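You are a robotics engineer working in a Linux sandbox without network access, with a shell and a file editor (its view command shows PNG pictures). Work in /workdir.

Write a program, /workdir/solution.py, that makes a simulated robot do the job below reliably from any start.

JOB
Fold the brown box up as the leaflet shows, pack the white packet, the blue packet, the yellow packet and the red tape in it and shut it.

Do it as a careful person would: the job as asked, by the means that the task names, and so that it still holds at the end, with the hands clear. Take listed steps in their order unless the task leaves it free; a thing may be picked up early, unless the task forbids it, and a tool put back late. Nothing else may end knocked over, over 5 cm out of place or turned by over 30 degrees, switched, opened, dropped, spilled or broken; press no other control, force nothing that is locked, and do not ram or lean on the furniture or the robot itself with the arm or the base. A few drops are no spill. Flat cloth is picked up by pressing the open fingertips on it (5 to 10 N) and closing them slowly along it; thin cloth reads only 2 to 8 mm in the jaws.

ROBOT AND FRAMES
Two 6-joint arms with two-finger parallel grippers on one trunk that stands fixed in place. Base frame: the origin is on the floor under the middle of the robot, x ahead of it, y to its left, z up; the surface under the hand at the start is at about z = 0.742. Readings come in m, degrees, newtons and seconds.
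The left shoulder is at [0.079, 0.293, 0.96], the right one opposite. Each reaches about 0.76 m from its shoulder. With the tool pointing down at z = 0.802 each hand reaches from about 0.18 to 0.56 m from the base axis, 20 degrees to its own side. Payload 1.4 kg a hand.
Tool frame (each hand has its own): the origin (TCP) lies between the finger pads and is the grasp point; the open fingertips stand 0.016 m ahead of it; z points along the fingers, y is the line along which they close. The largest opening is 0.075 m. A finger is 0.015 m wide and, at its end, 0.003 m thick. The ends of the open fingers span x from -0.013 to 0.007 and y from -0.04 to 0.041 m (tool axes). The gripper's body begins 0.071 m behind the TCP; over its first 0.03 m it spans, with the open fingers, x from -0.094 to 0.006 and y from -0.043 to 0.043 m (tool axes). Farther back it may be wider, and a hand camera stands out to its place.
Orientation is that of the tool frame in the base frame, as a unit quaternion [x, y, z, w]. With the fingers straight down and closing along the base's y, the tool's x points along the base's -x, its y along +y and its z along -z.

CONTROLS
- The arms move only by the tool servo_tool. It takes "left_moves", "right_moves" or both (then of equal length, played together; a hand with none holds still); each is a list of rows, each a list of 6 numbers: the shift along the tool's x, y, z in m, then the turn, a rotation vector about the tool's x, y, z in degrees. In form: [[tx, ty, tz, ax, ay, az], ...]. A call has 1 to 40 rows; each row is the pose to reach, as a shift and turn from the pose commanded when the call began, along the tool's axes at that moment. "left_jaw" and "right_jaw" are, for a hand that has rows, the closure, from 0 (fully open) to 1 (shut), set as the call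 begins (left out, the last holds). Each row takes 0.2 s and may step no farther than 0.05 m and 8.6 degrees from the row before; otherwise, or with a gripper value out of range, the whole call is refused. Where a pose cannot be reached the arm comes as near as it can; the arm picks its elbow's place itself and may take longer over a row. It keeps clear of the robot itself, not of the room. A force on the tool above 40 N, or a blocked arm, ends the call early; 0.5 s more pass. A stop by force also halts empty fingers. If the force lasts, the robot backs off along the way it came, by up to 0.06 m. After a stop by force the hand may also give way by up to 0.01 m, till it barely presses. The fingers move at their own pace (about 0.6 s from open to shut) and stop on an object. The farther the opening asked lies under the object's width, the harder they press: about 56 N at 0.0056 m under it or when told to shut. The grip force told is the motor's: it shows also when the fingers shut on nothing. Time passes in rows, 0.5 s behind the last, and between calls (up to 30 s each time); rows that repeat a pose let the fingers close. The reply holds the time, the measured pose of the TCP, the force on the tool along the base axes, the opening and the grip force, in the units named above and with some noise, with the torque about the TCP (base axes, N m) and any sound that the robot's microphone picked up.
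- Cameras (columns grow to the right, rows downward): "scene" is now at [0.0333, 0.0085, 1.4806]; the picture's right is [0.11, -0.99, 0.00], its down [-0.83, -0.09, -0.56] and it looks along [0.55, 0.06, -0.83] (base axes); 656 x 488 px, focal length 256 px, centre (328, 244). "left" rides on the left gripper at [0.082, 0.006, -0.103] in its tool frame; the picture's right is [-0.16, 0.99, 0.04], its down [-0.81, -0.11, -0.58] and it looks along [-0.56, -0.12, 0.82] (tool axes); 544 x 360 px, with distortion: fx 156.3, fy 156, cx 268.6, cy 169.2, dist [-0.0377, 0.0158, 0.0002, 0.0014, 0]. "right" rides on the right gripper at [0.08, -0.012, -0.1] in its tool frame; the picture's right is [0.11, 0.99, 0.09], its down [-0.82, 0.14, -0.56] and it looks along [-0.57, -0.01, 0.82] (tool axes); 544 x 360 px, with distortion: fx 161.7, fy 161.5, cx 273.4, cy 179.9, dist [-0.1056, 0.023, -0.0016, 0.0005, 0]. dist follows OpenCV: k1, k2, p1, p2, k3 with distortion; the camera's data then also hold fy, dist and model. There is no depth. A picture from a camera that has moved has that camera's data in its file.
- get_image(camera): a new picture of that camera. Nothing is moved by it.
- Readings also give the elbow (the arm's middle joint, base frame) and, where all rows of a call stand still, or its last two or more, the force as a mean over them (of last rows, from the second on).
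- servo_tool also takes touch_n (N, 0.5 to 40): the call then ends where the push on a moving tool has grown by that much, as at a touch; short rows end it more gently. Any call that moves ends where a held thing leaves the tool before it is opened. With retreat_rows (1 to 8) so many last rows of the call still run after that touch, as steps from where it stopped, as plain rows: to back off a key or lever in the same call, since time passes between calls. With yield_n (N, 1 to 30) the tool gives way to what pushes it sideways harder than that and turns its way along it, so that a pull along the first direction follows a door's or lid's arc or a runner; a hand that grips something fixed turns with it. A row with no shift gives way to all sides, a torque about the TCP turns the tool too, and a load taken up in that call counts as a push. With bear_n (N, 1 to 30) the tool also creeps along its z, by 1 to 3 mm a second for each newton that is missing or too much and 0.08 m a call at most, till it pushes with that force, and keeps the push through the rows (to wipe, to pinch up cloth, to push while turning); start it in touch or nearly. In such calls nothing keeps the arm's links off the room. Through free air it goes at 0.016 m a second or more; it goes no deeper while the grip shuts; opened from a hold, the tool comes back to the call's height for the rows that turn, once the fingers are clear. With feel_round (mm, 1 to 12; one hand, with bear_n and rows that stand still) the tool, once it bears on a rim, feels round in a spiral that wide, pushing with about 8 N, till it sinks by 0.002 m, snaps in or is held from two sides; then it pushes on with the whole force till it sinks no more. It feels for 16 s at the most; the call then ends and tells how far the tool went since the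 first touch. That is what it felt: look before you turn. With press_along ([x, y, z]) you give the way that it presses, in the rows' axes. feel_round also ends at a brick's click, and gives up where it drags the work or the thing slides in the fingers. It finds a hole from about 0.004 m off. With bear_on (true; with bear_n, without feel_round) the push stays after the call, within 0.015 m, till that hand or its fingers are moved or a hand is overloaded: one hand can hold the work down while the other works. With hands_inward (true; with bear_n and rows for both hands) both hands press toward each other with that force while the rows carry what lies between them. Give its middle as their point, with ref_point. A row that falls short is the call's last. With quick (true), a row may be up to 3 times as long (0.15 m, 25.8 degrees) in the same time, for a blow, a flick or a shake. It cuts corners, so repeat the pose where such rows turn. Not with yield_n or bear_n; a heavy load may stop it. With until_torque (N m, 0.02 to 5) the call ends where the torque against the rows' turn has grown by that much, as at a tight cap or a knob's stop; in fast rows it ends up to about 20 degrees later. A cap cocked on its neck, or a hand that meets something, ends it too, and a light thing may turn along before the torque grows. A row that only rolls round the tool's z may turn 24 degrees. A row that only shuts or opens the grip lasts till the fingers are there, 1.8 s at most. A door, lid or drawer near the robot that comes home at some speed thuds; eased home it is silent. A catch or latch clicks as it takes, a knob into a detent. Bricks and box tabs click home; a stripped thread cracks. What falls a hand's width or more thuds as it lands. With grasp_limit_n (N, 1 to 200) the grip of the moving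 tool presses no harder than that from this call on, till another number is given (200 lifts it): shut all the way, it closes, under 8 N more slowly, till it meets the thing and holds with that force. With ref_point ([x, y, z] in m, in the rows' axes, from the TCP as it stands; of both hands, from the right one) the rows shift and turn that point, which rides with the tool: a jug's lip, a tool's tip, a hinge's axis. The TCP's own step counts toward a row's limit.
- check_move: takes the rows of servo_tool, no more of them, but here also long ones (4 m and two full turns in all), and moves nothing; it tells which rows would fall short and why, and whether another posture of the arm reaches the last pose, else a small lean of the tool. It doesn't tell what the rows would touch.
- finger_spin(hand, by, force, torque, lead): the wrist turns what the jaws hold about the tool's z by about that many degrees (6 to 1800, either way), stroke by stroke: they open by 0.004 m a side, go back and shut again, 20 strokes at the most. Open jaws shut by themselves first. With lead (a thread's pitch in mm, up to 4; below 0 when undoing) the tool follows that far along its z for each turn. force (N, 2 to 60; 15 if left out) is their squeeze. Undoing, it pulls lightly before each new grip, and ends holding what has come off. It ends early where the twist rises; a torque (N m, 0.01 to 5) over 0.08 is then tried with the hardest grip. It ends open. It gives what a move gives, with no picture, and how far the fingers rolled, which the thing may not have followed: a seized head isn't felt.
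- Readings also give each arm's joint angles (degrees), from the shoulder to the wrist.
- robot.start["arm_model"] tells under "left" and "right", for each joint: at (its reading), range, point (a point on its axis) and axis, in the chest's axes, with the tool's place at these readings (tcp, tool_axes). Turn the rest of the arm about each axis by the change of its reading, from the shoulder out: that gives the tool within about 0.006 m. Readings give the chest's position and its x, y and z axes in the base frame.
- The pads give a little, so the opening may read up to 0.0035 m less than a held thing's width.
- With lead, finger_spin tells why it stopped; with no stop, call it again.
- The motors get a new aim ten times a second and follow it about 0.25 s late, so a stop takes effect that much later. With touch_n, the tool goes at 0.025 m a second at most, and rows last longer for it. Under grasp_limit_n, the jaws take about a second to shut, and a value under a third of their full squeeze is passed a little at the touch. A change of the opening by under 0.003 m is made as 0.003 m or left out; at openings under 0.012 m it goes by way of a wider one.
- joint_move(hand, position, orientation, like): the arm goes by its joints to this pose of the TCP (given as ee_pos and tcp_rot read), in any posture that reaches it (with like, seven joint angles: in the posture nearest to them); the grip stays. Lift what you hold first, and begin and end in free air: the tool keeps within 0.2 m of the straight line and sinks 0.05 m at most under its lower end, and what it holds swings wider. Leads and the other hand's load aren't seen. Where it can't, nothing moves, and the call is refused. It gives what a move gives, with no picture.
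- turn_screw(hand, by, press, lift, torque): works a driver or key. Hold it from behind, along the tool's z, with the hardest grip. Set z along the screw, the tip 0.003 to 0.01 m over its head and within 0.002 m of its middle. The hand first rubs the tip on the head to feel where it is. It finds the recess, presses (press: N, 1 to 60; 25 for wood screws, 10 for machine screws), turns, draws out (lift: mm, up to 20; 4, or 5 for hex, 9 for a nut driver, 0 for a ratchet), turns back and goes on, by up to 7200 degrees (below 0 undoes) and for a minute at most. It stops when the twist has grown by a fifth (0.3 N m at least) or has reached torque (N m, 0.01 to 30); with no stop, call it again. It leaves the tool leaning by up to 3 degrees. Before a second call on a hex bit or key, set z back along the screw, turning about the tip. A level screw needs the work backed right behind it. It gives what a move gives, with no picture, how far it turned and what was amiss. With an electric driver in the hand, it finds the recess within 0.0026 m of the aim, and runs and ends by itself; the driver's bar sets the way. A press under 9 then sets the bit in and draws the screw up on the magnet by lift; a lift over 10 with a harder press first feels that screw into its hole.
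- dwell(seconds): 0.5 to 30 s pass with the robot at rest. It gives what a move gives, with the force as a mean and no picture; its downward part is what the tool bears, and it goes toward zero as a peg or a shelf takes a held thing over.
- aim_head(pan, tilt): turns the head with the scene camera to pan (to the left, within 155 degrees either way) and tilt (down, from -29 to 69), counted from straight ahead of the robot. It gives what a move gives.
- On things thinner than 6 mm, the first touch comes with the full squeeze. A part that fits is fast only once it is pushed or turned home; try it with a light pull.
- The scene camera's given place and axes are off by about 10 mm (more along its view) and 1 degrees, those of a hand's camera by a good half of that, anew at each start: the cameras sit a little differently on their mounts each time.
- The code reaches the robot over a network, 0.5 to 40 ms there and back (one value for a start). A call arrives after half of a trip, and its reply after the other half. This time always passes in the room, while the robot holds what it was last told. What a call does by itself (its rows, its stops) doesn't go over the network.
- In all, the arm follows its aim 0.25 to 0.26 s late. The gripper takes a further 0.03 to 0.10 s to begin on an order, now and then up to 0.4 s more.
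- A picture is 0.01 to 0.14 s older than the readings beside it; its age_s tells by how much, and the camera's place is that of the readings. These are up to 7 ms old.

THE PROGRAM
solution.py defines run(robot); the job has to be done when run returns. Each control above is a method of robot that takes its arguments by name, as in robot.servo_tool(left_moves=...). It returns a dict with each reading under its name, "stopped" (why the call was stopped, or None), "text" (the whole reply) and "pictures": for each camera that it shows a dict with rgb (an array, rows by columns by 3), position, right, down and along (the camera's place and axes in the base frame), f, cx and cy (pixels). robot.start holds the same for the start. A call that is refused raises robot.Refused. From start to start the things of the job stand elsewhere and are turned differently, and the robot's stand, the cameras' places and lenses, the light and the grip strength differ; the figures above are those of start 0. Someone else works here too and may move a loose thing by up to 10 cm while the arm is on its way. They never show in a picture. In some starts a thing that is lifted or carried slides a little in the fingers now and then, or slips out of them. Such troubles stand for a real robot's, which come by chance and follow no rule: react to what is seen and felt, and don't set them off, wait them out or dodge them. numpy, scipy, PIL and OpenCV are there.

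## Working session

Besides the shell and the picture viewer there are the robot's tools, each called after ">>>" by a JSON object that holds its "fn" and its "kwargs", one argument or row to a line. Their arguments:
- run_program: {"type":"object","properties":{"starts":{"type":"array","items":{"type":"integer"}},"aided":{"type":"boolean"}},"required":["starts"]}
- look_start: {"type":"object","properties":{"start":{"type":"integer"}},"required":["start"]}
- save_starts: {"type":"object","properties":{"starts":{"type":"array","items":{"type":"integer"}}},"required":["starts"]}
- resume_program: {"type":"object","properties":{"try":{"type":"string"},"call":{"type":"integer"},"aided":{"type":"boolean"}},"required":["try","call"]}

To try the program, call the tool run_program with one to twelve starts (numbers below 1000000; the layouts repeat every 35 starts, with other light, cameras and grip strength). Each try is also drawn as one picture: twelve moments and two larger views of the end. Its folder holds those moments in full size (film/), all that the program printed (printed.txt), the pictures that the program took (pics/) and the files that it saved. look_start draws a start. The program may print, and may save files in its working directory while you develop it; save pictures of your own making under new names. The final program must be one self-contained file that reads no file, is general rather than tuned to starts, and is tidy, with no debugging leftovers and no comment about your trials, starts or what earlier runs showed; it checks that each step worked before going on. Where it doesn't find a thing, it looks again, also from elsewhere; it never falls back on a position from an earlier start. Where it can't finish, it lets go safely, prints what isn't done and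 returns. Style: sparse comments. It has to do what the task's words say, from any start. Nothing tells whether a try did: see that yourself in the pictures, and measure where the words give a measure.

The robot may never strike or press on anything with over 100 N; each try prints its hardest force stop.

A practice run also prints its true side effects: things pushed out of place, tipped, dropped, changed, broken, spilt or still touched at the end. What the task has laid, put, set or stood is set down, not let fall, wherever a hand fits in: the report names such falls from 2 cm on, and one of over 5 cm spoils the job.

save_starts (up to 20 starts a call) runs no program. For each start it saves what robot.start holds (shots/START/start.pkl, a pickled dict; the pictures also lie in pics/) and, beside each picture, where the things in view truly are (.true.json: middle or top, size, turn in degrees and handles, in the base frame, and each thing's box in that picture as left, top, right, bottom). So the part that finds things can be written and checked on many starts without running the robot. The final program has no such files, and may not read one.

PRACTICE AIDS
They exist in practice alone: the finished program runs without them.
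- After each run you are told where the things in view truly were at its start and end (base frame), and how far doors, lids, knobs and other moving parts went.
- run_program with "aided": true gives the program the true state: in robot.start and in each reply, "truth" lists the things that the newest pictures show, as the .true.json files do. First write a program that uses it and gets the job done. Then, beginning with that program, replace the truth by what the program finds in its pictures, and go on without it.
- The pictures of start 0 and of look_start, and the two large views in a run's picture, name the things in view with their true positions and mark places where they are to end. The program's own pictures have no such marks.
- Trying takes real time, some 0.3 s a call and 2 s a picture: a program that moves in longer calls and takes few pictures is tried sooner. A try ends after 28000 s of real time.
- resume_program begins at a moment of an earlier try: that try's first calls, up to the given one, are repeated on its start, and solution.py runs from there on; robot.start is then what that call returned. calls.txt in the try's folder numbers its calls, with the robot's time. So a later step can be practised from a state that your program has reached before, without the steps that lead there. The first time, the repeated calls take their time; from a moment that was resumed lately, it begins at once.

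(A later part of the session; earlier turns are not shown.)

>>> {"fn": "run_program", "kwargs": {
  "starts": [3,39,88,94],
  "aided": true
}}

```text
start 3: the program ran to its end; ended at 292 s after 151 calls; force stops 0; side effects: none; picture: runs/089_start3/film.png
truly, at the start (base frame, m): brown box middle [0.469, -0.127, 0.742], turned -176.0 degrees; white packet middle [0.376, 0.218, 0.751], turned -180.0 degrees; brown box inside top [0.469, -0.128, 0.743], turned -176.0 degrees; blue packet middle [0.542, 0.135, 0.751], turned 23.0 degrees; yellow packet middle [0.396, 0.14, 0.75], turned -135.0 degrees; red tape middle [0.661, 0.154, 0.75], turned 43.0 degrees; polishing case middle [0.212, 0.519, 0.777], turned -85.0 degrees; brown box right side middle [0.352, -0.136, 0.742], turned to 0.0 degrees (shut 90.0, open 0.0); brown box right front ear middle [0.343, -0.014, 0.742], turned to -0.0 degrees (shut 90.0, open 0.0); white polish bar middle [0.388, 0.516, 0.752], turned -83.0 degrees; brown polish bar middle [0.403, 0.465, 0.752], turned -88.0 degrees; brown box right back ear middle [0.361, -0.257, 0.742], turned to 0.0 degrees (shut 90.0, open 0.0); oil bottle middle [0.438, 0.39, 0.778], turned -39.0 degrees; green polish bar middle [0.415, 0.577, 0.752], turned -74.0 degrees; large buffing wheel middle [0.244, 0.276, 0.747], turned -90.0 degrees; small buffing wheel middle [0.36, 0.302, 0.747], turned -87.0 degrees
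truly, at the end (base frame, m): brown box middle [0.463, -0.175, 0.742], turned -174.0 degrees; white packet middle [0.376, 0.218, 0.751], turned -180.0 degrees; brown box inside top [0.463, -0.176, 0.743], turned -174.0 degrees; blue packet middle [0.542, 0.135, 0.751], turned 23.0 degrees; yellow packet middle [0.396, 0.14, 0.75], turned -135.0 degrees; red tape middle [0.661, 0.154, 0.75], turned 43.0 degrees; brown box inner wall middle [0.45, -0.048, 0.786], turned to 14.0 degrees (shut 90.0, open 0.0); brown box wall top middle [0.448, -0.032, 0.762], turned to 91.0 degrees (shut 90.0, open 0.0); brown box front wall middle [0.45, -0.055, 0.751], turned to 19.7 degrees (shut 90.0, open 0.0); brown box left front ear middle [0.566, -0.04, 0.742], turned to 0.8 degrees (shut 90.0, open 0.0); brown box right front ear middle [0.334, -0.065, 0.742], turned to 0.5 degrees (shut 90.0, open 0.0); brown box left side middle [0.58, -0.162, 0.742], turned to 0.2 degrees (shut 90.0, open 0.0); brown box right side middle [0.347, -0.187, 0.742], turned to 0.0 degrees (shut 90.0, open 0.0); polishing case middle [0.212, 0.519, 0.777], turned -85.0 degrees; box leaflet middle [0.717, -0.146, 0.873], turned -85.0 degrees; brown box back wall middle [0.476, -0.296, 0.742], turned to -0.2 degrees (shut 90.0, open 0.0)
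truly, parts that move: brown box right side turns from 90 (shut) to 0 (open) degrees: 0 at the start, 0 to 0 on the way, 0 at the end; brown box right front ear turns from 90 (shut) to 0 (open) degrees: -0 at the start, -0 to 0.5 on the way, 0.5 at the end; brown box right back ear turns from 90 (shut) to 0 (open) degrees: 0 at the start, 0 to 0.1 on the way, 0.1 at the end; brown box front wall turns from 90 (shut) to 0 (open) degrees: -0 at the start, -0.1 to 139.8 on the way, 19.7 at the end; brown box wall top turns from 90 (shut) to 0 (open) degrees: -0 at the start, -0 to 154.2 on the way, 91 at the end; brown box back wall turns from 90 (shut) to 0 (open) degrees: -0 at the start, -0.3 to 0.7 on the way, -0.2 at the end; brown box inner wall turns from 90 (shut) to 0 (open) degrees: 0 at the start, 0 to 36.6 on the way, 14 at the end; brown box right lid wing turns from 90 (shut) to 0 (open) degrees: 0 at the start, 0 to 0 on the way, 0 at the end

start 39: the program ran to its end; ended at 351 s after 174 calls; force stops 0; side effects: none; picture: runs/089_start39/film.png
truly, at the start (base frame, m): brown box middle [0.393, -0.143, 0.75], turned 168.0 degrees; white packet middle [0.421, 0.098, 0.76], turned -165.0 degrees; brown box inside top [0.392, -0.144, 0.752], turned 168.0 degrees; blue packet middle [0.313, 0.122, 0.759], turned 141.0 degrees; yellow packet middle [0.442, 0.166, 0.759], turned -8.0 degrees; red tape middle [0.593, 0.143, 0.758], turned 104.0 degrees; brown box right side middle [0.278, -0.118, 0.75], turned to 0.0 degrees (shut 90.0, open 0.0); brown box right front ear middle [0.304, 0.002, 0.75], turned to -0.0 degrees (shut 90.0, open 0.0); large buffing wheel middle [0.254, 0.286, 0.756], turned -91.0 degrees;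 small buffing wheel middle [0.328, 0.301, 0.756], turned -99.0 degrees; knurled nut middle [0.405, 0.284, 0.756], turned 139.0 degrees; brown box right back ear middle [0.253, -0.237, 0.75], turned to 0.0 degrees (shut 90.0, open 0.0); brown box front wall middle [0.418, -0.023, 0.75], turned to -0.0 degrees (shut 90.0, open 0.0); brown box inner wall middle [0.43, 0.033, 0.75], turned to 0.0 degrees (shut 90.0, open 0.0); oil bottle middle [0.404, 0.349, 0.787], turned -82.0 degrees; medium buffing wheel middle [0.152, 0.288, 0.756], turned -84.0 degrees
truly, at the end (base frame, m): brown box middle [0.388, -0.154, 0.75], turned 167.0 degrees; white packet middle [0.421, 0.099, 0.76], turned -165.0 degrees; brown box inside top [0.387, -0.156, 0.752], turned 167.0 degrees; blue packet middle [0.313, 0.122, 0.759], turned 141.0 degrees; yellow packet middle [0.442, 0.166, 0.759], turned -8.0 degrees; red tape middle [0.593, 0.143, 0.758], turned 104.0 degrees; brown box inner wall middle [0.422, -0.004, 0.809], turned to 13.9 degrees (shut 90.0, open 0.0); brown box wall top middle [0.418, -0.02, 0.786], turned to -0.1 degrees (shut 90.0, open 0.0); brown box front wall middle [0.413, -0.041, 0.767], turned to 41.4 degrees (shut 90.0, open 0.0); brown box right front ear middle [0.301, -0.009, 0.75], turned to 0.3 degrees (shut 90.0, open 0.0); brown box left front ear middle [0.529, -0.061, 0.75], turned to 0.1 degrees (shut 90.0, open 0.0); brown box right side middle [0.273, -0.128, 0.75], turned to 0.0 degrees (shut 90.0, open 0.0); brown box left side middle [0.502, -0.18, 0.75], turned to 0.0 degrees (shut 90.0, open 0.0); brown box back wall middle [0.361, -0.273, 0.75], turned to 0.0 degrees (shut 90.0, open 0.0); polishing case middle [0.243, 0.525, 0.786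], turned -91.0 degrees; brown box right back ear middle [0.247, -0.247, 0.75], turned to 0.5 degrees (shut 90.0, open 0.0)
truly, parts that move: brown box right side turns from 90 (shut) to 0 (open) degrees: 0 at the start, 0 to 0 on the way, 0 at the end; brown box right front ear turns from 90 (shut) to 0 (open) degrees: -0 at the start, -0 to 0.3 on the way, 0.3 at the end; brown box right back ear turns from 90 (shut) to 0 (open) degrees: 0 at the start, 0 to 0.5 on the way, 0.5 at the end; brown box front wall turns from 90 (shut) to 0 (open) degrees: -0 at the start, -0.1 to 96.2 on the way, 41.4 at the end; brown box inner wall turns from 90 (shut) to 0 (open) degrees: 0 at the start, -0.3 to 40.2 on the way, 13.9 at the end; brown box wall top turns from 90 (shut) to 0 (open) degrees: -0 at the start, -4.3 to 13.7 on the way, -0.1 at the end; brown box back wall turns from 90 (shut) to 0 (open) degrees: -0 at the start, -0 to 0.5 on the way, 0 at the end; brown box right lid wing turns from 90 (shut) to 0 (open) degrees: 0 at the start, 0 to 0 on the way, 0 at the end

start 88: the program ran to its end; ended at 286 s after 150 calls; force stops 0; side effects: none; picture: runs/089_start88/film.png
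truly, at the start (base frame, m): brown box middle [0.468, -0.077, 0.744], turned 167.0 degrees; white packet middle [0.606, 0.258, 0.754], turned -155.0 degrees; brown box inside top [0.467, -0.079, 0.746], turned 167.0 degrees; blue packet middle [0.535, 0.242, 0.753], turned -81.0 degrees; yellow packet middle [0.387, 0.157, 0.753], turned -120.0 degrees; red tape middle [0.392, 0.252, 0.752], turned 152.0 degrees; brown box right side middle [0.353, -0.052, 0.744], turned to 0.0 degrees (shut 90.0, open 0.0); brown box right front ear middle [0.38, 0.067, 0.744], turned to -0.0 degrees (shut 90.0, open 0.0); brown box right back ear middle [0.327, -0.171, 0.744], turned to 0.0 degrees (shut 90.0, open 0.0); large buffing wheel middle [0.296, 0.362, 0.75], turned -66.0 degrees; medium buffing wheel middle [0.197, 0.373, 0.75], turned -64.0 degrees; small buffing wheel middle [0.406, 0.37, 0.75], turned -92.0 degrees; brown box front wall middle [0.494, 0.042, 0.744], turned to -0.0 degrees (shut 90.0, open 0.0); brown box wall top middle [0.5, 0.07, 0.744], turned to -0.0 degrees (shut 90.0, open 0.0); brown box back wall middle [0.441, -0.197, 0.744], turned to -0.0 degrees (shut 90.0, open 0.0); brown box inner wall middle [0.507, 0.098, 0.744], turned to -0.0 degrees (shut 90.0, open 0.0)
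truly, at the end (base frame, m): brown box middle [0.466, -0.086, 0.744], turned 170.0 degrees; white packet middle [0.606, 0.258, 0.754], turned -155.0 degrees; brown box inside top [0.465, -0.088, 0.746], turned 170.0 degrees; blue packet middle [0.535, 0.242, 0.753], turned -81.0 degrees; yellow packet middle [0.387, 0.157, 0.753], turned -120.0 degrees; red tape middle [0.392, 0.252, 0.752], turned 152.0 degrees; brown box inner wall middle [0.49, 0.055, 0.812], turned to 14.5 degrees (shut 90.0, open 0.0); brown box wall top middle [0.488, 0.043, 0.786], turned to 0.3 degrees (shut 90.0, open 0.0); brown box front wall middle [0.485, 0.025, 0.764], turned to 50.7 degrees (shut 90.0, open 0.0); brown box right front ear middle [0.371, 0.054, 0.744], turned to 0.1 degrees (shut 90.0, open 0.0); brown box left front ear middle [0.602, 0.015, 0.744], turned to 0.0 degrees (shut 90.0, open 0.0); brown box right side middle [0.35, -0.066, 0.744], turned to 0.1 degrees (shut 90.0, open 0.0); brown box left side middle [0.581, -0.106, 0.744], turned to 0.6 degrees (shut 90.0, open 0.0); brown box back wall middle [0.445, -0.207, 0.744], turned to -0.0 degrees (shut 90.0, open 0.0); brown box right back ear middle [0.33, -0.186, 0.745], turned to 0.7 degrees (shut 90.0, open 0.0); brown box left back ear middle [0.56, -0.226, 0.745], turned to 0.6 degrees (shut 90.0, open 0.0)
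truly, parts that move: brown box right side turns from 90 (shut) to 0 (open) degrees: 0 at the start, 0 to 0.1 on the way, 0.1 at the end; brown box right front ear turns from 90 (shut) to 0 (open) degrees: -0 at the start, -0 to 0.1 on the way, 0.1 at the end; brown box right back ear turns from 90 (shut) to 0 (open) degrees: 0 at the start, 0 to 0.7 on the way, 0.7 at the end; brown box front wall turns from 90 (shut) to 0 (open) degrees: -0 at the start, -0.1 to 100.4 on the way, 50.7 at the end; brown box wall top turns from 90 (shut) to 0 (open) degrees: -0 at the start, -4.3 to 13 on the way, 0.3 at the end; brown box back wall turns from 90 (shut) to 0 (open) degrees: -0 at the start, -0 to 0.7 on the way, -0 at the end; brown box inner wall turns from 90 (shut) to 0 (open) degrees: -0 at the start, -0 to 40.3 on the way, 14.5 at the end; brown box right lid wing turns from 90 (shut) to 0 (open) degrees: 0 at the start, 0 to 0 on the way, -0 at the end

start 94: the program ran to its end; ended at 277 s after 143 calls; force stops 1, the hardest at 42 N; side effects: none; picture: runs/089_start94/film.png
truly, at the start (base frame, m): brown box middle [0.419, -0.126, 0.746], turned 179.0 degrees; white packet middle [0.44, 0.168, 0.756], turned 125.0 degrees; brown box inside top [0.419, -0.128, 0.748], turned 179.0 degrees; blue packet middle [0.275, 0.188, 0.755], turned 6.0 degrees; yellow packet middle [0.469, 0.25, 0.755], turned 62.0 degrees; red tape middle [0.628, 0.15, 0.754], turned -126.0 degrees; knurled nut middle [0.343, 0.303, 0.752], turned 78.0 degrees; small buffing wheel middle [0.287, 0.347, 0.752], turned -100.0 degrees; brown box right front ear middle [0.304, -0.001, 0.746], turned to -0.0 degrees (shut 90.0, open 0.0); large buffing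 wheel middle [0.212, 0.338, 0.752], turned -70.0 degrees; brown box right side middle [0.302, -0.124, 0.746], turned to 0.0 degrees (shut 90.0, open 0.0); oil bottle middle [0.414, 0.395, 0.783], turned -102.0 degrees; brown box front wall middle [0.421, -0.004, 0.746], turned to -0.0 degrees (shut 90.0, open 0.0); brown box wall top middle [0.422, 0.025, 0.746], turned to -0.0 degrees (shut 90.0, open 0.0); brown box inner wall middle [0.423, 0.053, 0.746], turned to 0.0 degrees (shut 90.0, open 0.0); brown polish bar middle [0.376, 0.464, 0.757], turned -75.0 degrees
truly, at the end (base frame, m): brown box middle [0.416, -0.144, 0.746], turned 179.0 degrees; white packet middle [0.44, 0.168, 0.756], turned 125.0 degrees; brown box inside top [0.416, -0.146, 0.748], turned 179.0 degrees; blue packet middle [0.275, 0.188, 0.755], turned 6.0 degrees; yellow packet middle [0.469, 0.25, 0.755], turned 62.0 degrees; red tape middle [0.628, 0.15, 0.754], turned -126.0 degrees; brown box inner wall middle [0.42, -0.001, 0.814], turned to 14.8 degrees (shut 90.0, open 0.0); brown box wall top middle [0.42, -0.013, 0.788], turned to 2.6 degrees (shut 90.0, open 0.0); brown box front wall middle [0.419, -0.031, 0.766], turned to 50.3 degrees (shut 90.0, open 0.0); brown box right front ear middle [0.303, -0.019, 0.746], turned to 0.2 degrees (shut 90.0, open 0.0); brown box left front ear middle [0.537, -0.025, 0.746], turned to 0.3 degrees (shut 90.0, open 0.0); brown box right side middle [0.299, -0.141, 0.746], turned to 0.0 degrees (shut 90.0, open 0.0); brown box left side middle [0.534, -0.147, 0.746], turned to 0.0 degrees (shut 90.0, open 0.0); brown box back wall middle [0.413, -0.266, 0.746], turned to 0.0 degrees (shut 90.0, open 0.0); brown box right back ear middle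 [0.296, -0.263, 0.747], turned to 0.7 degrees (shut 90.0, open 0.0); brown box left back ear middle [0.53, -0.269, 0.746], turned to 0.4 degrees (shut 90.0, open 0.0)
truly, parts that move: brown box right front ear turns from 90 (shut) to 0 (open) degrees: -0 at the start, -0 to 0.2 on the way, 0.2 at the end; brown box right side turns from 90 (shut) to 0 (open) degrees: 0 at the start, 0 to 0 on the way, 0 at the end; brown box front wall turns from 90 (shut) to 0 (open) degrees: -0 at the start, -0.1 to 102.1 on the way, 50.3 at the end; brown box wall top turns from 90 (shut) to 0 (open) degrees: -0 at the start, -3.6 to 15.1 on the way, 2.6 at the end; brown box inner wall turns from 90 (shut) to 0 (open) degrees: 0 at the start, -0.2 to 39.5 on the way, 14.8 at the end; brown box right back ear turns from 90 (shut) to 0 (open) degrees: 0 at the start, 0 to 0.7 on the way, 0.7 at the end; brown box right lid wing turns from 90 (shut) to 0 (open) degrees: 0 at the start, 0 to 0.1 on the way, 0.1 at the end; brown box lid flap turns from 90 (shut) to 0 (open) degrees: 0 at the start, 0 to 0 on the way, -0 at the end
```

```bash
cd /workdir/dev && cat rig.py arm.py job.py watch.py
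```

```text
from vis import *

# ---------------------------------------------------------------- robot

SEEN_FINGER = np.array([[3, 0, 0], [-4, 0, 0], [3, 3, 0], [-4, 3, 0], [8, 0, -70], [8, 34, -70], [-35, 0, -70], [-35, 28, -70], [5, 5, -90], [-60, 0, -90]]) * MM
SEEN_PALM = corners((-94, 8), (-48, 48), (-85, -125)) * MM
PLATE = corners((-0.06, 0.125), (-0.405, 0.405), [0.893])


class Rig:
    def __init__(self, robot):
        self.robot = robot
        start = robot.start
        self.arms = [Arm(name, start["arm_model"][name], start["chest position"]) for name in ("left", "right")]
        self.left, self.right = self.arms
        self.head, self.clicks = np.eye(4), 0
        self.note(start)
        for arm in self.arms:
            arm.aim = arm.goal = arm.read
            arm.bracket = invert(arm.read) @ View(start["pictures"][arm.name]).given

    def note(self, reply):
        for arm in self.arms:
            axes = Rotation.from_quat(reply[arm.name + "_tcp_rot"]).as_matrix()
            arm.read = frame(reply[arm.name + "_ee_pos"], axes) @ TIP
            arm.opening, arm.force = reply[arm.name + "_opening"], np.array(reply[arm.name + "_wrist_force"])
        self.clicks += sum(line.count("click") for line in reply["text"].splitlines() if line.startswith("heard"))
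        return reply

    def shape(self, arm, pose, opening):
        angles = arm.solve(pose)[0]
        return Shape(arm, angles, opening, arm.base(angles))

    def look(self, arm=None):
        name = arm.name if arm else "scene"
        view = View(self.robot.get_image(camera=name)["pictures"][name])
        if arm:
            angles = arm.inverse(view.given @ invert(arm.bracket))[0]
            view.arm, view.angles = arm, angles + arm.sag(angles) - SAG * arm.torques(angles, arm.push)
        view.pose = view.placed(self.head)
        view.hide(apply(invert(view.pose), PLATE))
        for other in self.arms:
            if other is arm:
                finger = SEEN_FINGER + EY * arm.opening / 2
                for body in (SEEN_PALM, finger, finger * [1, -1, 1]):
                    view.hide(apply(invert(arm.bracket @ arm.mount), body))
            else:
                for body in self.shape(other, other.pose, other.opening).bodies():
                    view.hide(apply(invert(view.pose), body))
        return view

    def jump(self, arm, pose):
        tcp = arm.forward(arm.motors(pose)[0]) @ invert(TIP)
        self.note(self.robot.joint_move(hand=arm.name, position=tcp[:3, 3].tolist(),
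                                        orientation=Rotation.from_matrix(tcp[:3, :3]).as_quat().tolist()))
        arm.aim, arm.goal = tcp @ TIP, pose

    def send(self, rows, jaws=None, **options):
        """Plays rows of motor-side poses."""
        count = max(len(r) for r in rows.values())
        rows = {arm: r + [r[-1]] * (count - len(r)) for arm, r in rows.items()}
        for first in range(0, count, 40):
            call = dict(options)
            for arm, poses in rows.items():
                steps = [TIP @ invert(arm.aim) @ pose @ invert(TIP) for pose in poses[first:first + 40]]
                call[arm.name + "_moves"] = [[*map(float, s[:3, 3]), *map(float, turn_vector(s[:3, :3]))] for s in steps]
                if jaws and arm in jaws:
                    call[arm.name + "_jaw"] = float(np.clip(1 - jaws[arm] / 0.075, 0, 1))
            reply = self.note(self.robot.servo_tool(**call))
            short = reply["stopped"] or "out of reach" in reply["text"]
            for arm, poses in rows.items():
                arm.aim = poses[first:first + 40][-1]
            for arm in self.arms if reply["stopped"] else rows if short else ():
                arm.aim, arm.goal, arm.push = arm.read, arm.pose, np.zeros(6)
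            self.robot.moved(self, {a: p[first:first + 40] for a, p in rows.items()}, reply)  #D
            if short:
                break
        return reply

    def move(self, paths, speed=0.08, jaws=None, wait=0, **options):
        """Moves the fingertips in straight lines. A path's entry is a pose, or a pose with the force to push with."""
        paths = {arm: [(arm.goal, arm.push)] + [w if isinstance(w, tuple) else (w, np.zeros(6))
                                                for w in (p if isinstance(p, list) else [p])] for arm, p in paths.items()}
        rows, last = {arm: [] for arm in paths}, {arm: arm.motors(arm.goal)[0] for arm in paths}
        for k in range(1, max(map(len, paths.values()))):
            legs = {arm: (*p[min(k - 1, len(p) - 1)], *p[min(k, len(p) - 1)]) for arm, p in paths.items()}
            count = int(1 + max(max(gap(a, b)[0] / (0.2 * speed), gap(a, b)[1] / 7 + np.linalg.norm(f - g) / 4)
                                for a, f, b, g in legs.values()))
            for arm, (a, f, b, g) in legs.items():
                for share in np.arange(1, count + 1) / count:
                    arm.goal, arm.push = blend(a, b, share), f + share * (g - f)
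                    angles, give = arm.motors(arm.goal, arm.push)
                    arm.lead, last[arm] = np.clip(arm.lead + 2 * (angles - last[arm]), -FRICTION, FRICTION), angles
                    rows[arm].append(arm.forward(angles + give + arm.lead))
        return self.send({arm: r + r[-1:] * wait for arm, r in rows.items()}, jaws, **options)

    def swing(self, arm, pose, route=(), opening=None):
        """Moves by the joints, through the postures of a route."""
        stops = [arm.inverse(arm.aim)[0], *(angles - arm.offsets for angles in route), arm.motors(pose)[0]]
        arm.goal, arm.push, arm.lead = pose, np.zeros(6), np.clip(stops[-1] - stops[-2], -FRICTION, FRICTION)
        stops[-1], rows = stops[-1] + arm.lead, []
        for a, b in zip(stops, stops[1:]):
            for count in range(1, 200):
                poses = [arm.forward(angles) for angles in np.linspace(a, b, count + 1)]
                if all(np.all(np.less(gap(p, q), (0.035, 8))) for p, q in zip(poses, poses[1:])):
                    break
            rows += poses[1:] + poses[-1:]
        return self.send({arm: rows}, None if opening is None else {arm: opening})

    def settle(self, arm, pose, within=0.001, tries=3):
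        for _ in range(tries):
            miss = pose[:3, 3] - arm.pose[:3, 3]
            if np.linalg.norm(miss) < within:
                break
            self.move({arm: frame(miss) @ arm.goal}, wait=1)

    def parked(self, arm):
        side = 1 if arm is self.left else -1
        return frame([0.2, 0.52 * side, 1.0], turn(UP * 55 * side) @ DOWN)
from kin import *

# ---------------------------------------------------------------- arms

JOINTS = [0, 1, 3, 4, 5, 6]
SQUARE = np.array([0.0, 0.0, 90.0, 90.0, 90.0, 0.0])
STRAIGHTEST = 32.0
DOWN = np.diag([-1.0, 1.0, -1.0])
TIP = frame([0, 0, 0.016])
SAG = np.array([0, 0.07, 0.02, 0.5, 0.5, 0.5])  # degrees per N m
SOFTNESS = np.degrees(1 / np.array([80.0, 80, 80, 10, 10, 10]))
FRICTION = np.array([0.17, 0.38, 0.26, 0.2, 0.2, 0.2])  # degrees of lag


class Arm:
    """One arm with its calibration. Its poses are those of the point between the fingertips."""

    def __init__(self, name, model, chest):
        self.name = name
        self.range = np.array(model["range"])[JOINTS]
        self.range[2, 0] = STRAIGHTEST
        self.points, self.axes = [], []
        pose = frame(chest)
        for j, angle in zip(JOINTS, SQUARE):
            point, axis = np.array(model["point"][j]), unit(model["axis"][j])
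            self.points.append(apply(pose, point))
            self.axes.append(np.round(pose[:3, :3] @ axis))
            pose = pose @ about(point, axis, angle - model["at"][j])
        tool_axes = np.round(pose[:3, :3] @ np.array(model["tool_axes"]).T)
        self.tool = frame(apply(pose, model["tcp"]), tool_axes) @ TIP
        self.wrist = np.array([*self.points[3][:2], self.points[4][2]])
        self.offsets, self.foot, self.mount = np.zeros(6), np.eye(4), np.eye(4)
        self.shift = np.zeros(3)
        self.aim = self.read = self.goal = None
        self.push, self.lead = np.zeros(6), np.zeros(6)
        self.opening, self.force = 0.075, np.zeros(3)

    def links(self, angles):
        poses, pose = [], np.eye(4)
        for point, axis, angle in zip(self.points, self.axes, angles - SQUARE):
            pose = pose @ about(point, axis, angle)
            poses.append(pose)
        return poses

    def forward(self, angles):
        return self.links(angles)[-1] @ self.tool

    def inverse(self, pose):
        """Joint angles for a pose, and their least distance from a limit."""
        foot, shoulder, elbow, fore = self.points[:4]
        motion = pose @ invert(self.tool)
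        wrist = apply(motion, self.wrist) - foot
        heading = np.arctan2(wrist[1], wrist[0])
        m = turn(-np.degrees(heading) * UP) @ motion[:3, :3]
        pitch, roll = np.arctan2(m[0, 2], m[2, 2]), np.arctan2(m[1, 0], m[1, 1])
        lean = -np.arcsin(np.clip(m[1, 2], -1, 1))
        drop = fore[2] - self.wrist[2]
        out = np.hypot(*wrist[:2]) + drop * np.sin(pitch) - (shoulder - foot)[0]
        high = wrist[2] + drop * np.cos(pitch) - (shoulder - foot)[2]
        upper, lower = np.linalg.norm(elbow - shoulder), np.linalg.norm(fore - elbow)
        cosine = (out ** 2 + high ** 2 - upper ** 2 - lower ** 2) / (2 * upper * lower)
        bend = np.arccos(np.clip(cosine, -1, 1))
        first = np.arctan2(out, high) - np.arctan2(lower * np.sin(bend), upper + lower * np.cos(bend))
        second = bend + np.arctan2((fore - elbow)[2], (fore - elbow)[0])
        angles = np.degrees([heading * self.axes[0][2], first, second, np.pi + pitch - first - second,
                             np.pi / 2 + lean * self.axes[4][0], roll * self.axes[5][2]])
        return angles, self.margin(angles) - 200 * max(cosine - 1, 0)

    def margin(self, angles):
        return min(np.min(angles - self.range[:, 0]), np.min(self.range[:, 1] - angles))

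    def sag(self, angles):
        links, p = self.links(angles), self.points
        middles = [p[0], (p[1] + p[2]) / 2, (p[2] + p[3]) / 2, p[3] + [0.02, 0, -0.05], self.wrist,
                   self.wrist + [-0.01, 0, -0.08]]
        weights = 9.8 * np.array([0, 1.4, 1.0, 0.45, 0.35, 0.6])
        places = np.array([apply(link, middle) for link, middle in zip(links, middles)])
        torques = np.zeros(6)
        for j, link in enumerate(links):
            lever, axis = weights[j:] @ (places[j:] - apply(link, p[j])), link[:3, :3] @ self.axes[j]
            torques[j] = lever[0] * axis[1] - lever[1] * axis[0]
        return SAG * torques

    def base(self, angles):
        """The readings' error as a whole. Its shift dwindles as the arm gets straight."""
        outward = abs(self.shift @ turn(angles[0] * self.axes[0])[:, 0]) / MM
        return frame(self.shift * min(1, 0.415 * max(angles[2] - 14, 1) / max(outward, 0.1))) @ self.foot

    def to_true(self, read, push=np.zeros(6)):
        angles = self.inverse(read)[0]
        give = SAG * self.torques(angles, push) if np.any(push) else 0
        return self.base(angles) @ self.forward(angles + self.offsets + self.sag(angles) - give)

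    def solve(self, pose):
        """The links' true angles for a pose, and their distance from a limit."""
        angles = self.inverse(frame(-self.shift) @ pose)[0]
        for _ in range(2):
            angles, margin = self.inverse(invert(self.base(angles)) @ pose)
        return angles, min(margin, self.margin(angles - self.offsets))

    def torques(self, angles, push):
        links = self.links(angles)
        tip = (links[-1] @ self.tool)[:3, 3]
        return np.array([(np.cross(tip - apply(link, point), push[:3]) + push[3:]) @ link[:3, :3] @ axis
                         for link, point, axis in zip(links, self.points, self.axes)])

    def motors(self, pose, push=np.zeros(6)):
        """The motors' angles for a pose, and what must be added to them to push with a force."""
        angles = self.solve(pose)[0]
        give = self.torques(angles, push) * (SOFTNESS + SAG) if np.any(push) else 0
        return angles - self.offsets - self.sag(angles), give

    def lack(self):
        """The push that the fingertips lack to be at their goal."""
        angles = self.solve(self.goal)[0]
        levers = np.array([self.torques(angles, way) for way in np.eye(6)[:3]])
        return np.r_[np.linalg.solve(levers * np.radians(SOFTNESS) @ levers.T, (self.goal - self.pose)[:3, 3]), 0, 0, 0]

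    @property
    def pose(self):
        return self.to_true(self.read, self.push)
from pack import *

# ---------------------------------------------------------------- the job


class Job(Packer):
    def possible(self, moves, pose, without=()):
        """Whether the moves would have roomy ways with the box at a pose."""
        kept = self.box, self.things
        self.box, self.demand = Carton(pose, self.box.angles), 0.3
        self.things = {name: thing for name, thing in self.things.items() if name not in without}
        try:
            for move, *arguments in moves:
                next(move(*arguments))
            return True
        except NoWay:
            return False
        finally:
            (self.box, self.things), self.demand = kept, 0.0

    def act(self, move, *arguments):
        try:
            for ways in move(*arguments):
                self.planned(move, arguments, ways)  #D
                pass
        except Setback as setback:
            log('  SETBACK', setback)  #D
            self.withdraw()
            self.watch(None, {})

    def do(self, *move, then=()):
        """Makes a move; first brings the box to where it and the later ones can be made."""
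        for _ in range(6):
            try:
                for later, *arguments in then:
                    next(later(*arguments))
                return self.act(*move)
            except NoWay as lack:
                log('  no way', lack, WHYS); WHYS.clear()  #D
                for course, swept, blocking in self.courses():
                    if self.possible([move, *then], course[-1], blocking) and self.possible([(self.drag, course)], course[0], blocking):
                        break
                else:
                    raise lack
            log('  course', six(course[-1])[[0, 1, 5]], blocking)  #D
            if blocking:
                self.act(self.carry, blocking[0], lambda thing: self.spots(thing, swept))
            else:
                self.act(self.drag, course)
        raise Failed("the box doesn't get to a place where it can be worked on")

    def centre(self):
        """Slides the box to a handier place, if there is one."""
        for course, _, blocking in self.courses():
            if not blocking and self.awkwardness(course[-1]) < self.awkwardness(self.box.pose) - 0.04:
                if self.possible([(self.drag, course)], self.box.pose):
                    return self.act(self.drag, course)

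    def crease(self, name, enough, held):
        for _ in range(12):
            angle = self.box.crease(name)[2]
            if angle >= enough:
                return
            self.do(self.fold_ear if "ear" in name else self.stroke, name, held)
            self.whim = self.whim + 0.4 if self.box.crease(name)[2] < min(angle + 4, enough) else 0
        raise Failed(f"the {name} doesn't stay folded")

    def pack(self):
        for _ in range(20):
            loose = [name for name, thing in self.things.items() if not self.packed(thing)]
            if not loose:
                return
            moves = [(self.carry, name, self.slots) for name in loose] + [(self.carry, name, self.spots) for name in loose]
            for move in moves + [(self.slide, name) for name in loose]:
                try:
                    self.act(*move)
                    break
                except NoWay:
                    pass
            else:
                raise NoWay(f"no hand gets at the {loose[0]}")
        raise Failed("the things don't get into the box")

    def work(self):
        for side in SIDES[::1 if self.box.pose[0, 3] < 0.39 else -1]:
            self.crease(side, 72, 138)
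            self.centre()
        for ear in ("left front", "right front", "left back", "right back"):
            self.crease(ear + " ear", 80, 150)
        self.crease("inner wall", 16, 50)
        self.do(self.raise_front)
        self.do(self.crease_top)
        self.do(self.roll_front)
        self.do(self.lock_front, 0)
        self.centre()
        for side in ("left", "right"):
            self.crease(side + " wing", 87, 155)
        self.crease("flap", 45, 97)
        self.do(self.raise_back, then=[(self.shut,)])
        self.pack()
        self.act(self.shut)
from plan import *

# ---------------------------------------------------------------- looking


class Watcher(Planner):
    def survey_poses(self, arm):
        """Poses that show the blank to the hand's camera with the joints set as differently as may be."""
        random, found, box = np.random.default_rng(0), [], self.box.pose
        edge = apply(box, rim(OUTLINE, 15)[0] * MM)
        others = [self.shape(self.other(arm), self.parked(self.other(arm)), 0.075)]
        for tries in range(8000):
            place = apply(box, random.uniform([-0.1, -0.3, 0.09], [0.18, 0.3, 0.18]))
            heading = np.degrees(np.arctan2(*(place - arm.points[0])[1::-1]))
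            pitch, lean, roll = random.uniform([-55, -40, -95], [15, 40, 95])
            pose = frame(place, turn(heading * UP) @ turn(pitch * EY) @ turn(lean * EX) @ turn(roll * UP) @ DOWN)
            seen = apply(invert(pose @ arm.bracket), edge)
            x, y = (seen[:, :2] / np.maximum(seen[:, 2:], 1e-3)).T
            if np.mean((np.abs(x) < 1.5) & (y > -0.95) & (y < np.where(np.abs(x) > 0.9, 0.8, 0))) < 0.62 - tries / 50000:
                continue
            angles, margin = arm.inverse(pose)
            if margin > 6 and self.room(arm, angles, 0.075, edge, edge, others) > 1.3:
                found.append((angles / [20, 25, 30, 25, 25, 60], pose))
            if len(found) == 80:
                break
        chosen = found[:1]
        while len(chosen) < min(7, len(found)):
            chosen.append(max(found, key=lambda f: min(np.linalg.norm(f[0] - c[0]) for c in chosen)))
        return [pose for _, pose in sorted(chosen, key=lambda c: c[0][5])]

    def find_table(self, view):
        near = self.box.pose @ frame([-0.22, 0.08, -CARD / 2 * MM], turn(180 * UP))
        leaflet, score = seek(view, 5 * np.log(view.rgb.min(2) + 10), LEAFLET, near, (150, 280, 39), STAND)
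        table, _ = seek(view, 3 * np.log(view.rgb.sum(2) + 30), TABLE, leaflet @ frame([-0.355, 0, 0]), (30, 30, 3))
        log('table %.2f %.2f' % (score, _), six(table), six(invert(table) @ leaflet))  #D
        self.furnish(table, leaflet)

    def furnish(self, table, leaflet):
        """Sets up what the arms keep clear of: the leaflet and whatever may stand beyond the table's ends."""
        self.table = table
        self.leaflet = apply(leaflet @ STAND, corners(np.linspace(-210, 210, 29), np.linspace(0, 307, 21), [0]) * MM)
        beyond = corners(range(-150, 500, 20), [sign * y for sign in (1, -1) for y in (435, 455, 480, 505, 540, 580)], [0])
        beyond[:, 2] = np.clip(np.abs(beyond[:, 1]) - 425, 15, 80)
        self.beyond = apply(table, beyond * MM)

    def survey(self):
        """Finds the blank and uses it as a target to calibrate the arms and cameras."""
        for arm in self.arms:
            self.jump(arm, arm.forward(np.r_[arm.inverse(arm.read)[0][0], arm.inverse(self.parked(arm))[0][1:]]))
            self.jump(arm, self.parked(arm))
        self.robot.aim_head(pan=-15, tilt=60)
        self.things = {}
        views = [self.look()]
        warmth = 15 * (views[0].rgb[..., 0] - views[0].rgb[..., 2]) / (views[0].rgb.sum(2) + 30)
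        box, score = seek(views[0], warmth, OUTLINE, frame([0.45, 0, 0.7435], turn(180 * UP)), (300, 480, 180))
        self.box = Carton(box)
        self.find_table(views[0])
        for arm in self.arms:
            for pose in self.survey_poses(arm):
                self.travel(arm, Stance(pose, 0.075))
                views.append(self.look(arm))
            self.park(arm)
        for reaches in ((30, 25, 16, 10, 6, 3, 2), (12, 6, 3, 2, 2)):
            traced = [(view, trace_blank(view, box, reaches if view.arm else (5, 3, 2))) for view in views]
            self.head, box, misses, x = calibrate(self.arms, box, [t for t in traced if t[1]])
            for view in views:
                view.pose = view.placed(self.head)
        self.box = Carton(box)
        self.find_table(views[0])
        for arm in self.arms:
            arm.goal = arm.pose
        log('survey %.2f' % score, ''.join('01'[t[1] is not None] for t in traced), np.abs(misses).max(1), '\n', x[:18], '\n', x[18:36], '\n', x[36:42], box[:3, 3] * 1000, turn_vector(box[:3, :3]))  #D
        return views

    def peeks(self, place, distance):
        """Pictures of a place from one vantage after another."""
        ways = self.pokes(place, (15, 0, 30, 45, 60), (0, -60, 60))
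        for way in self.ranked(ways, lambda way: [Stance(frame(place, way.axes), 0.075).backed(distance)]):
            self.park(self.other(way.arm))
            self.travel(way.arm, way.path[0])
            yield self.look(way.arm)
```

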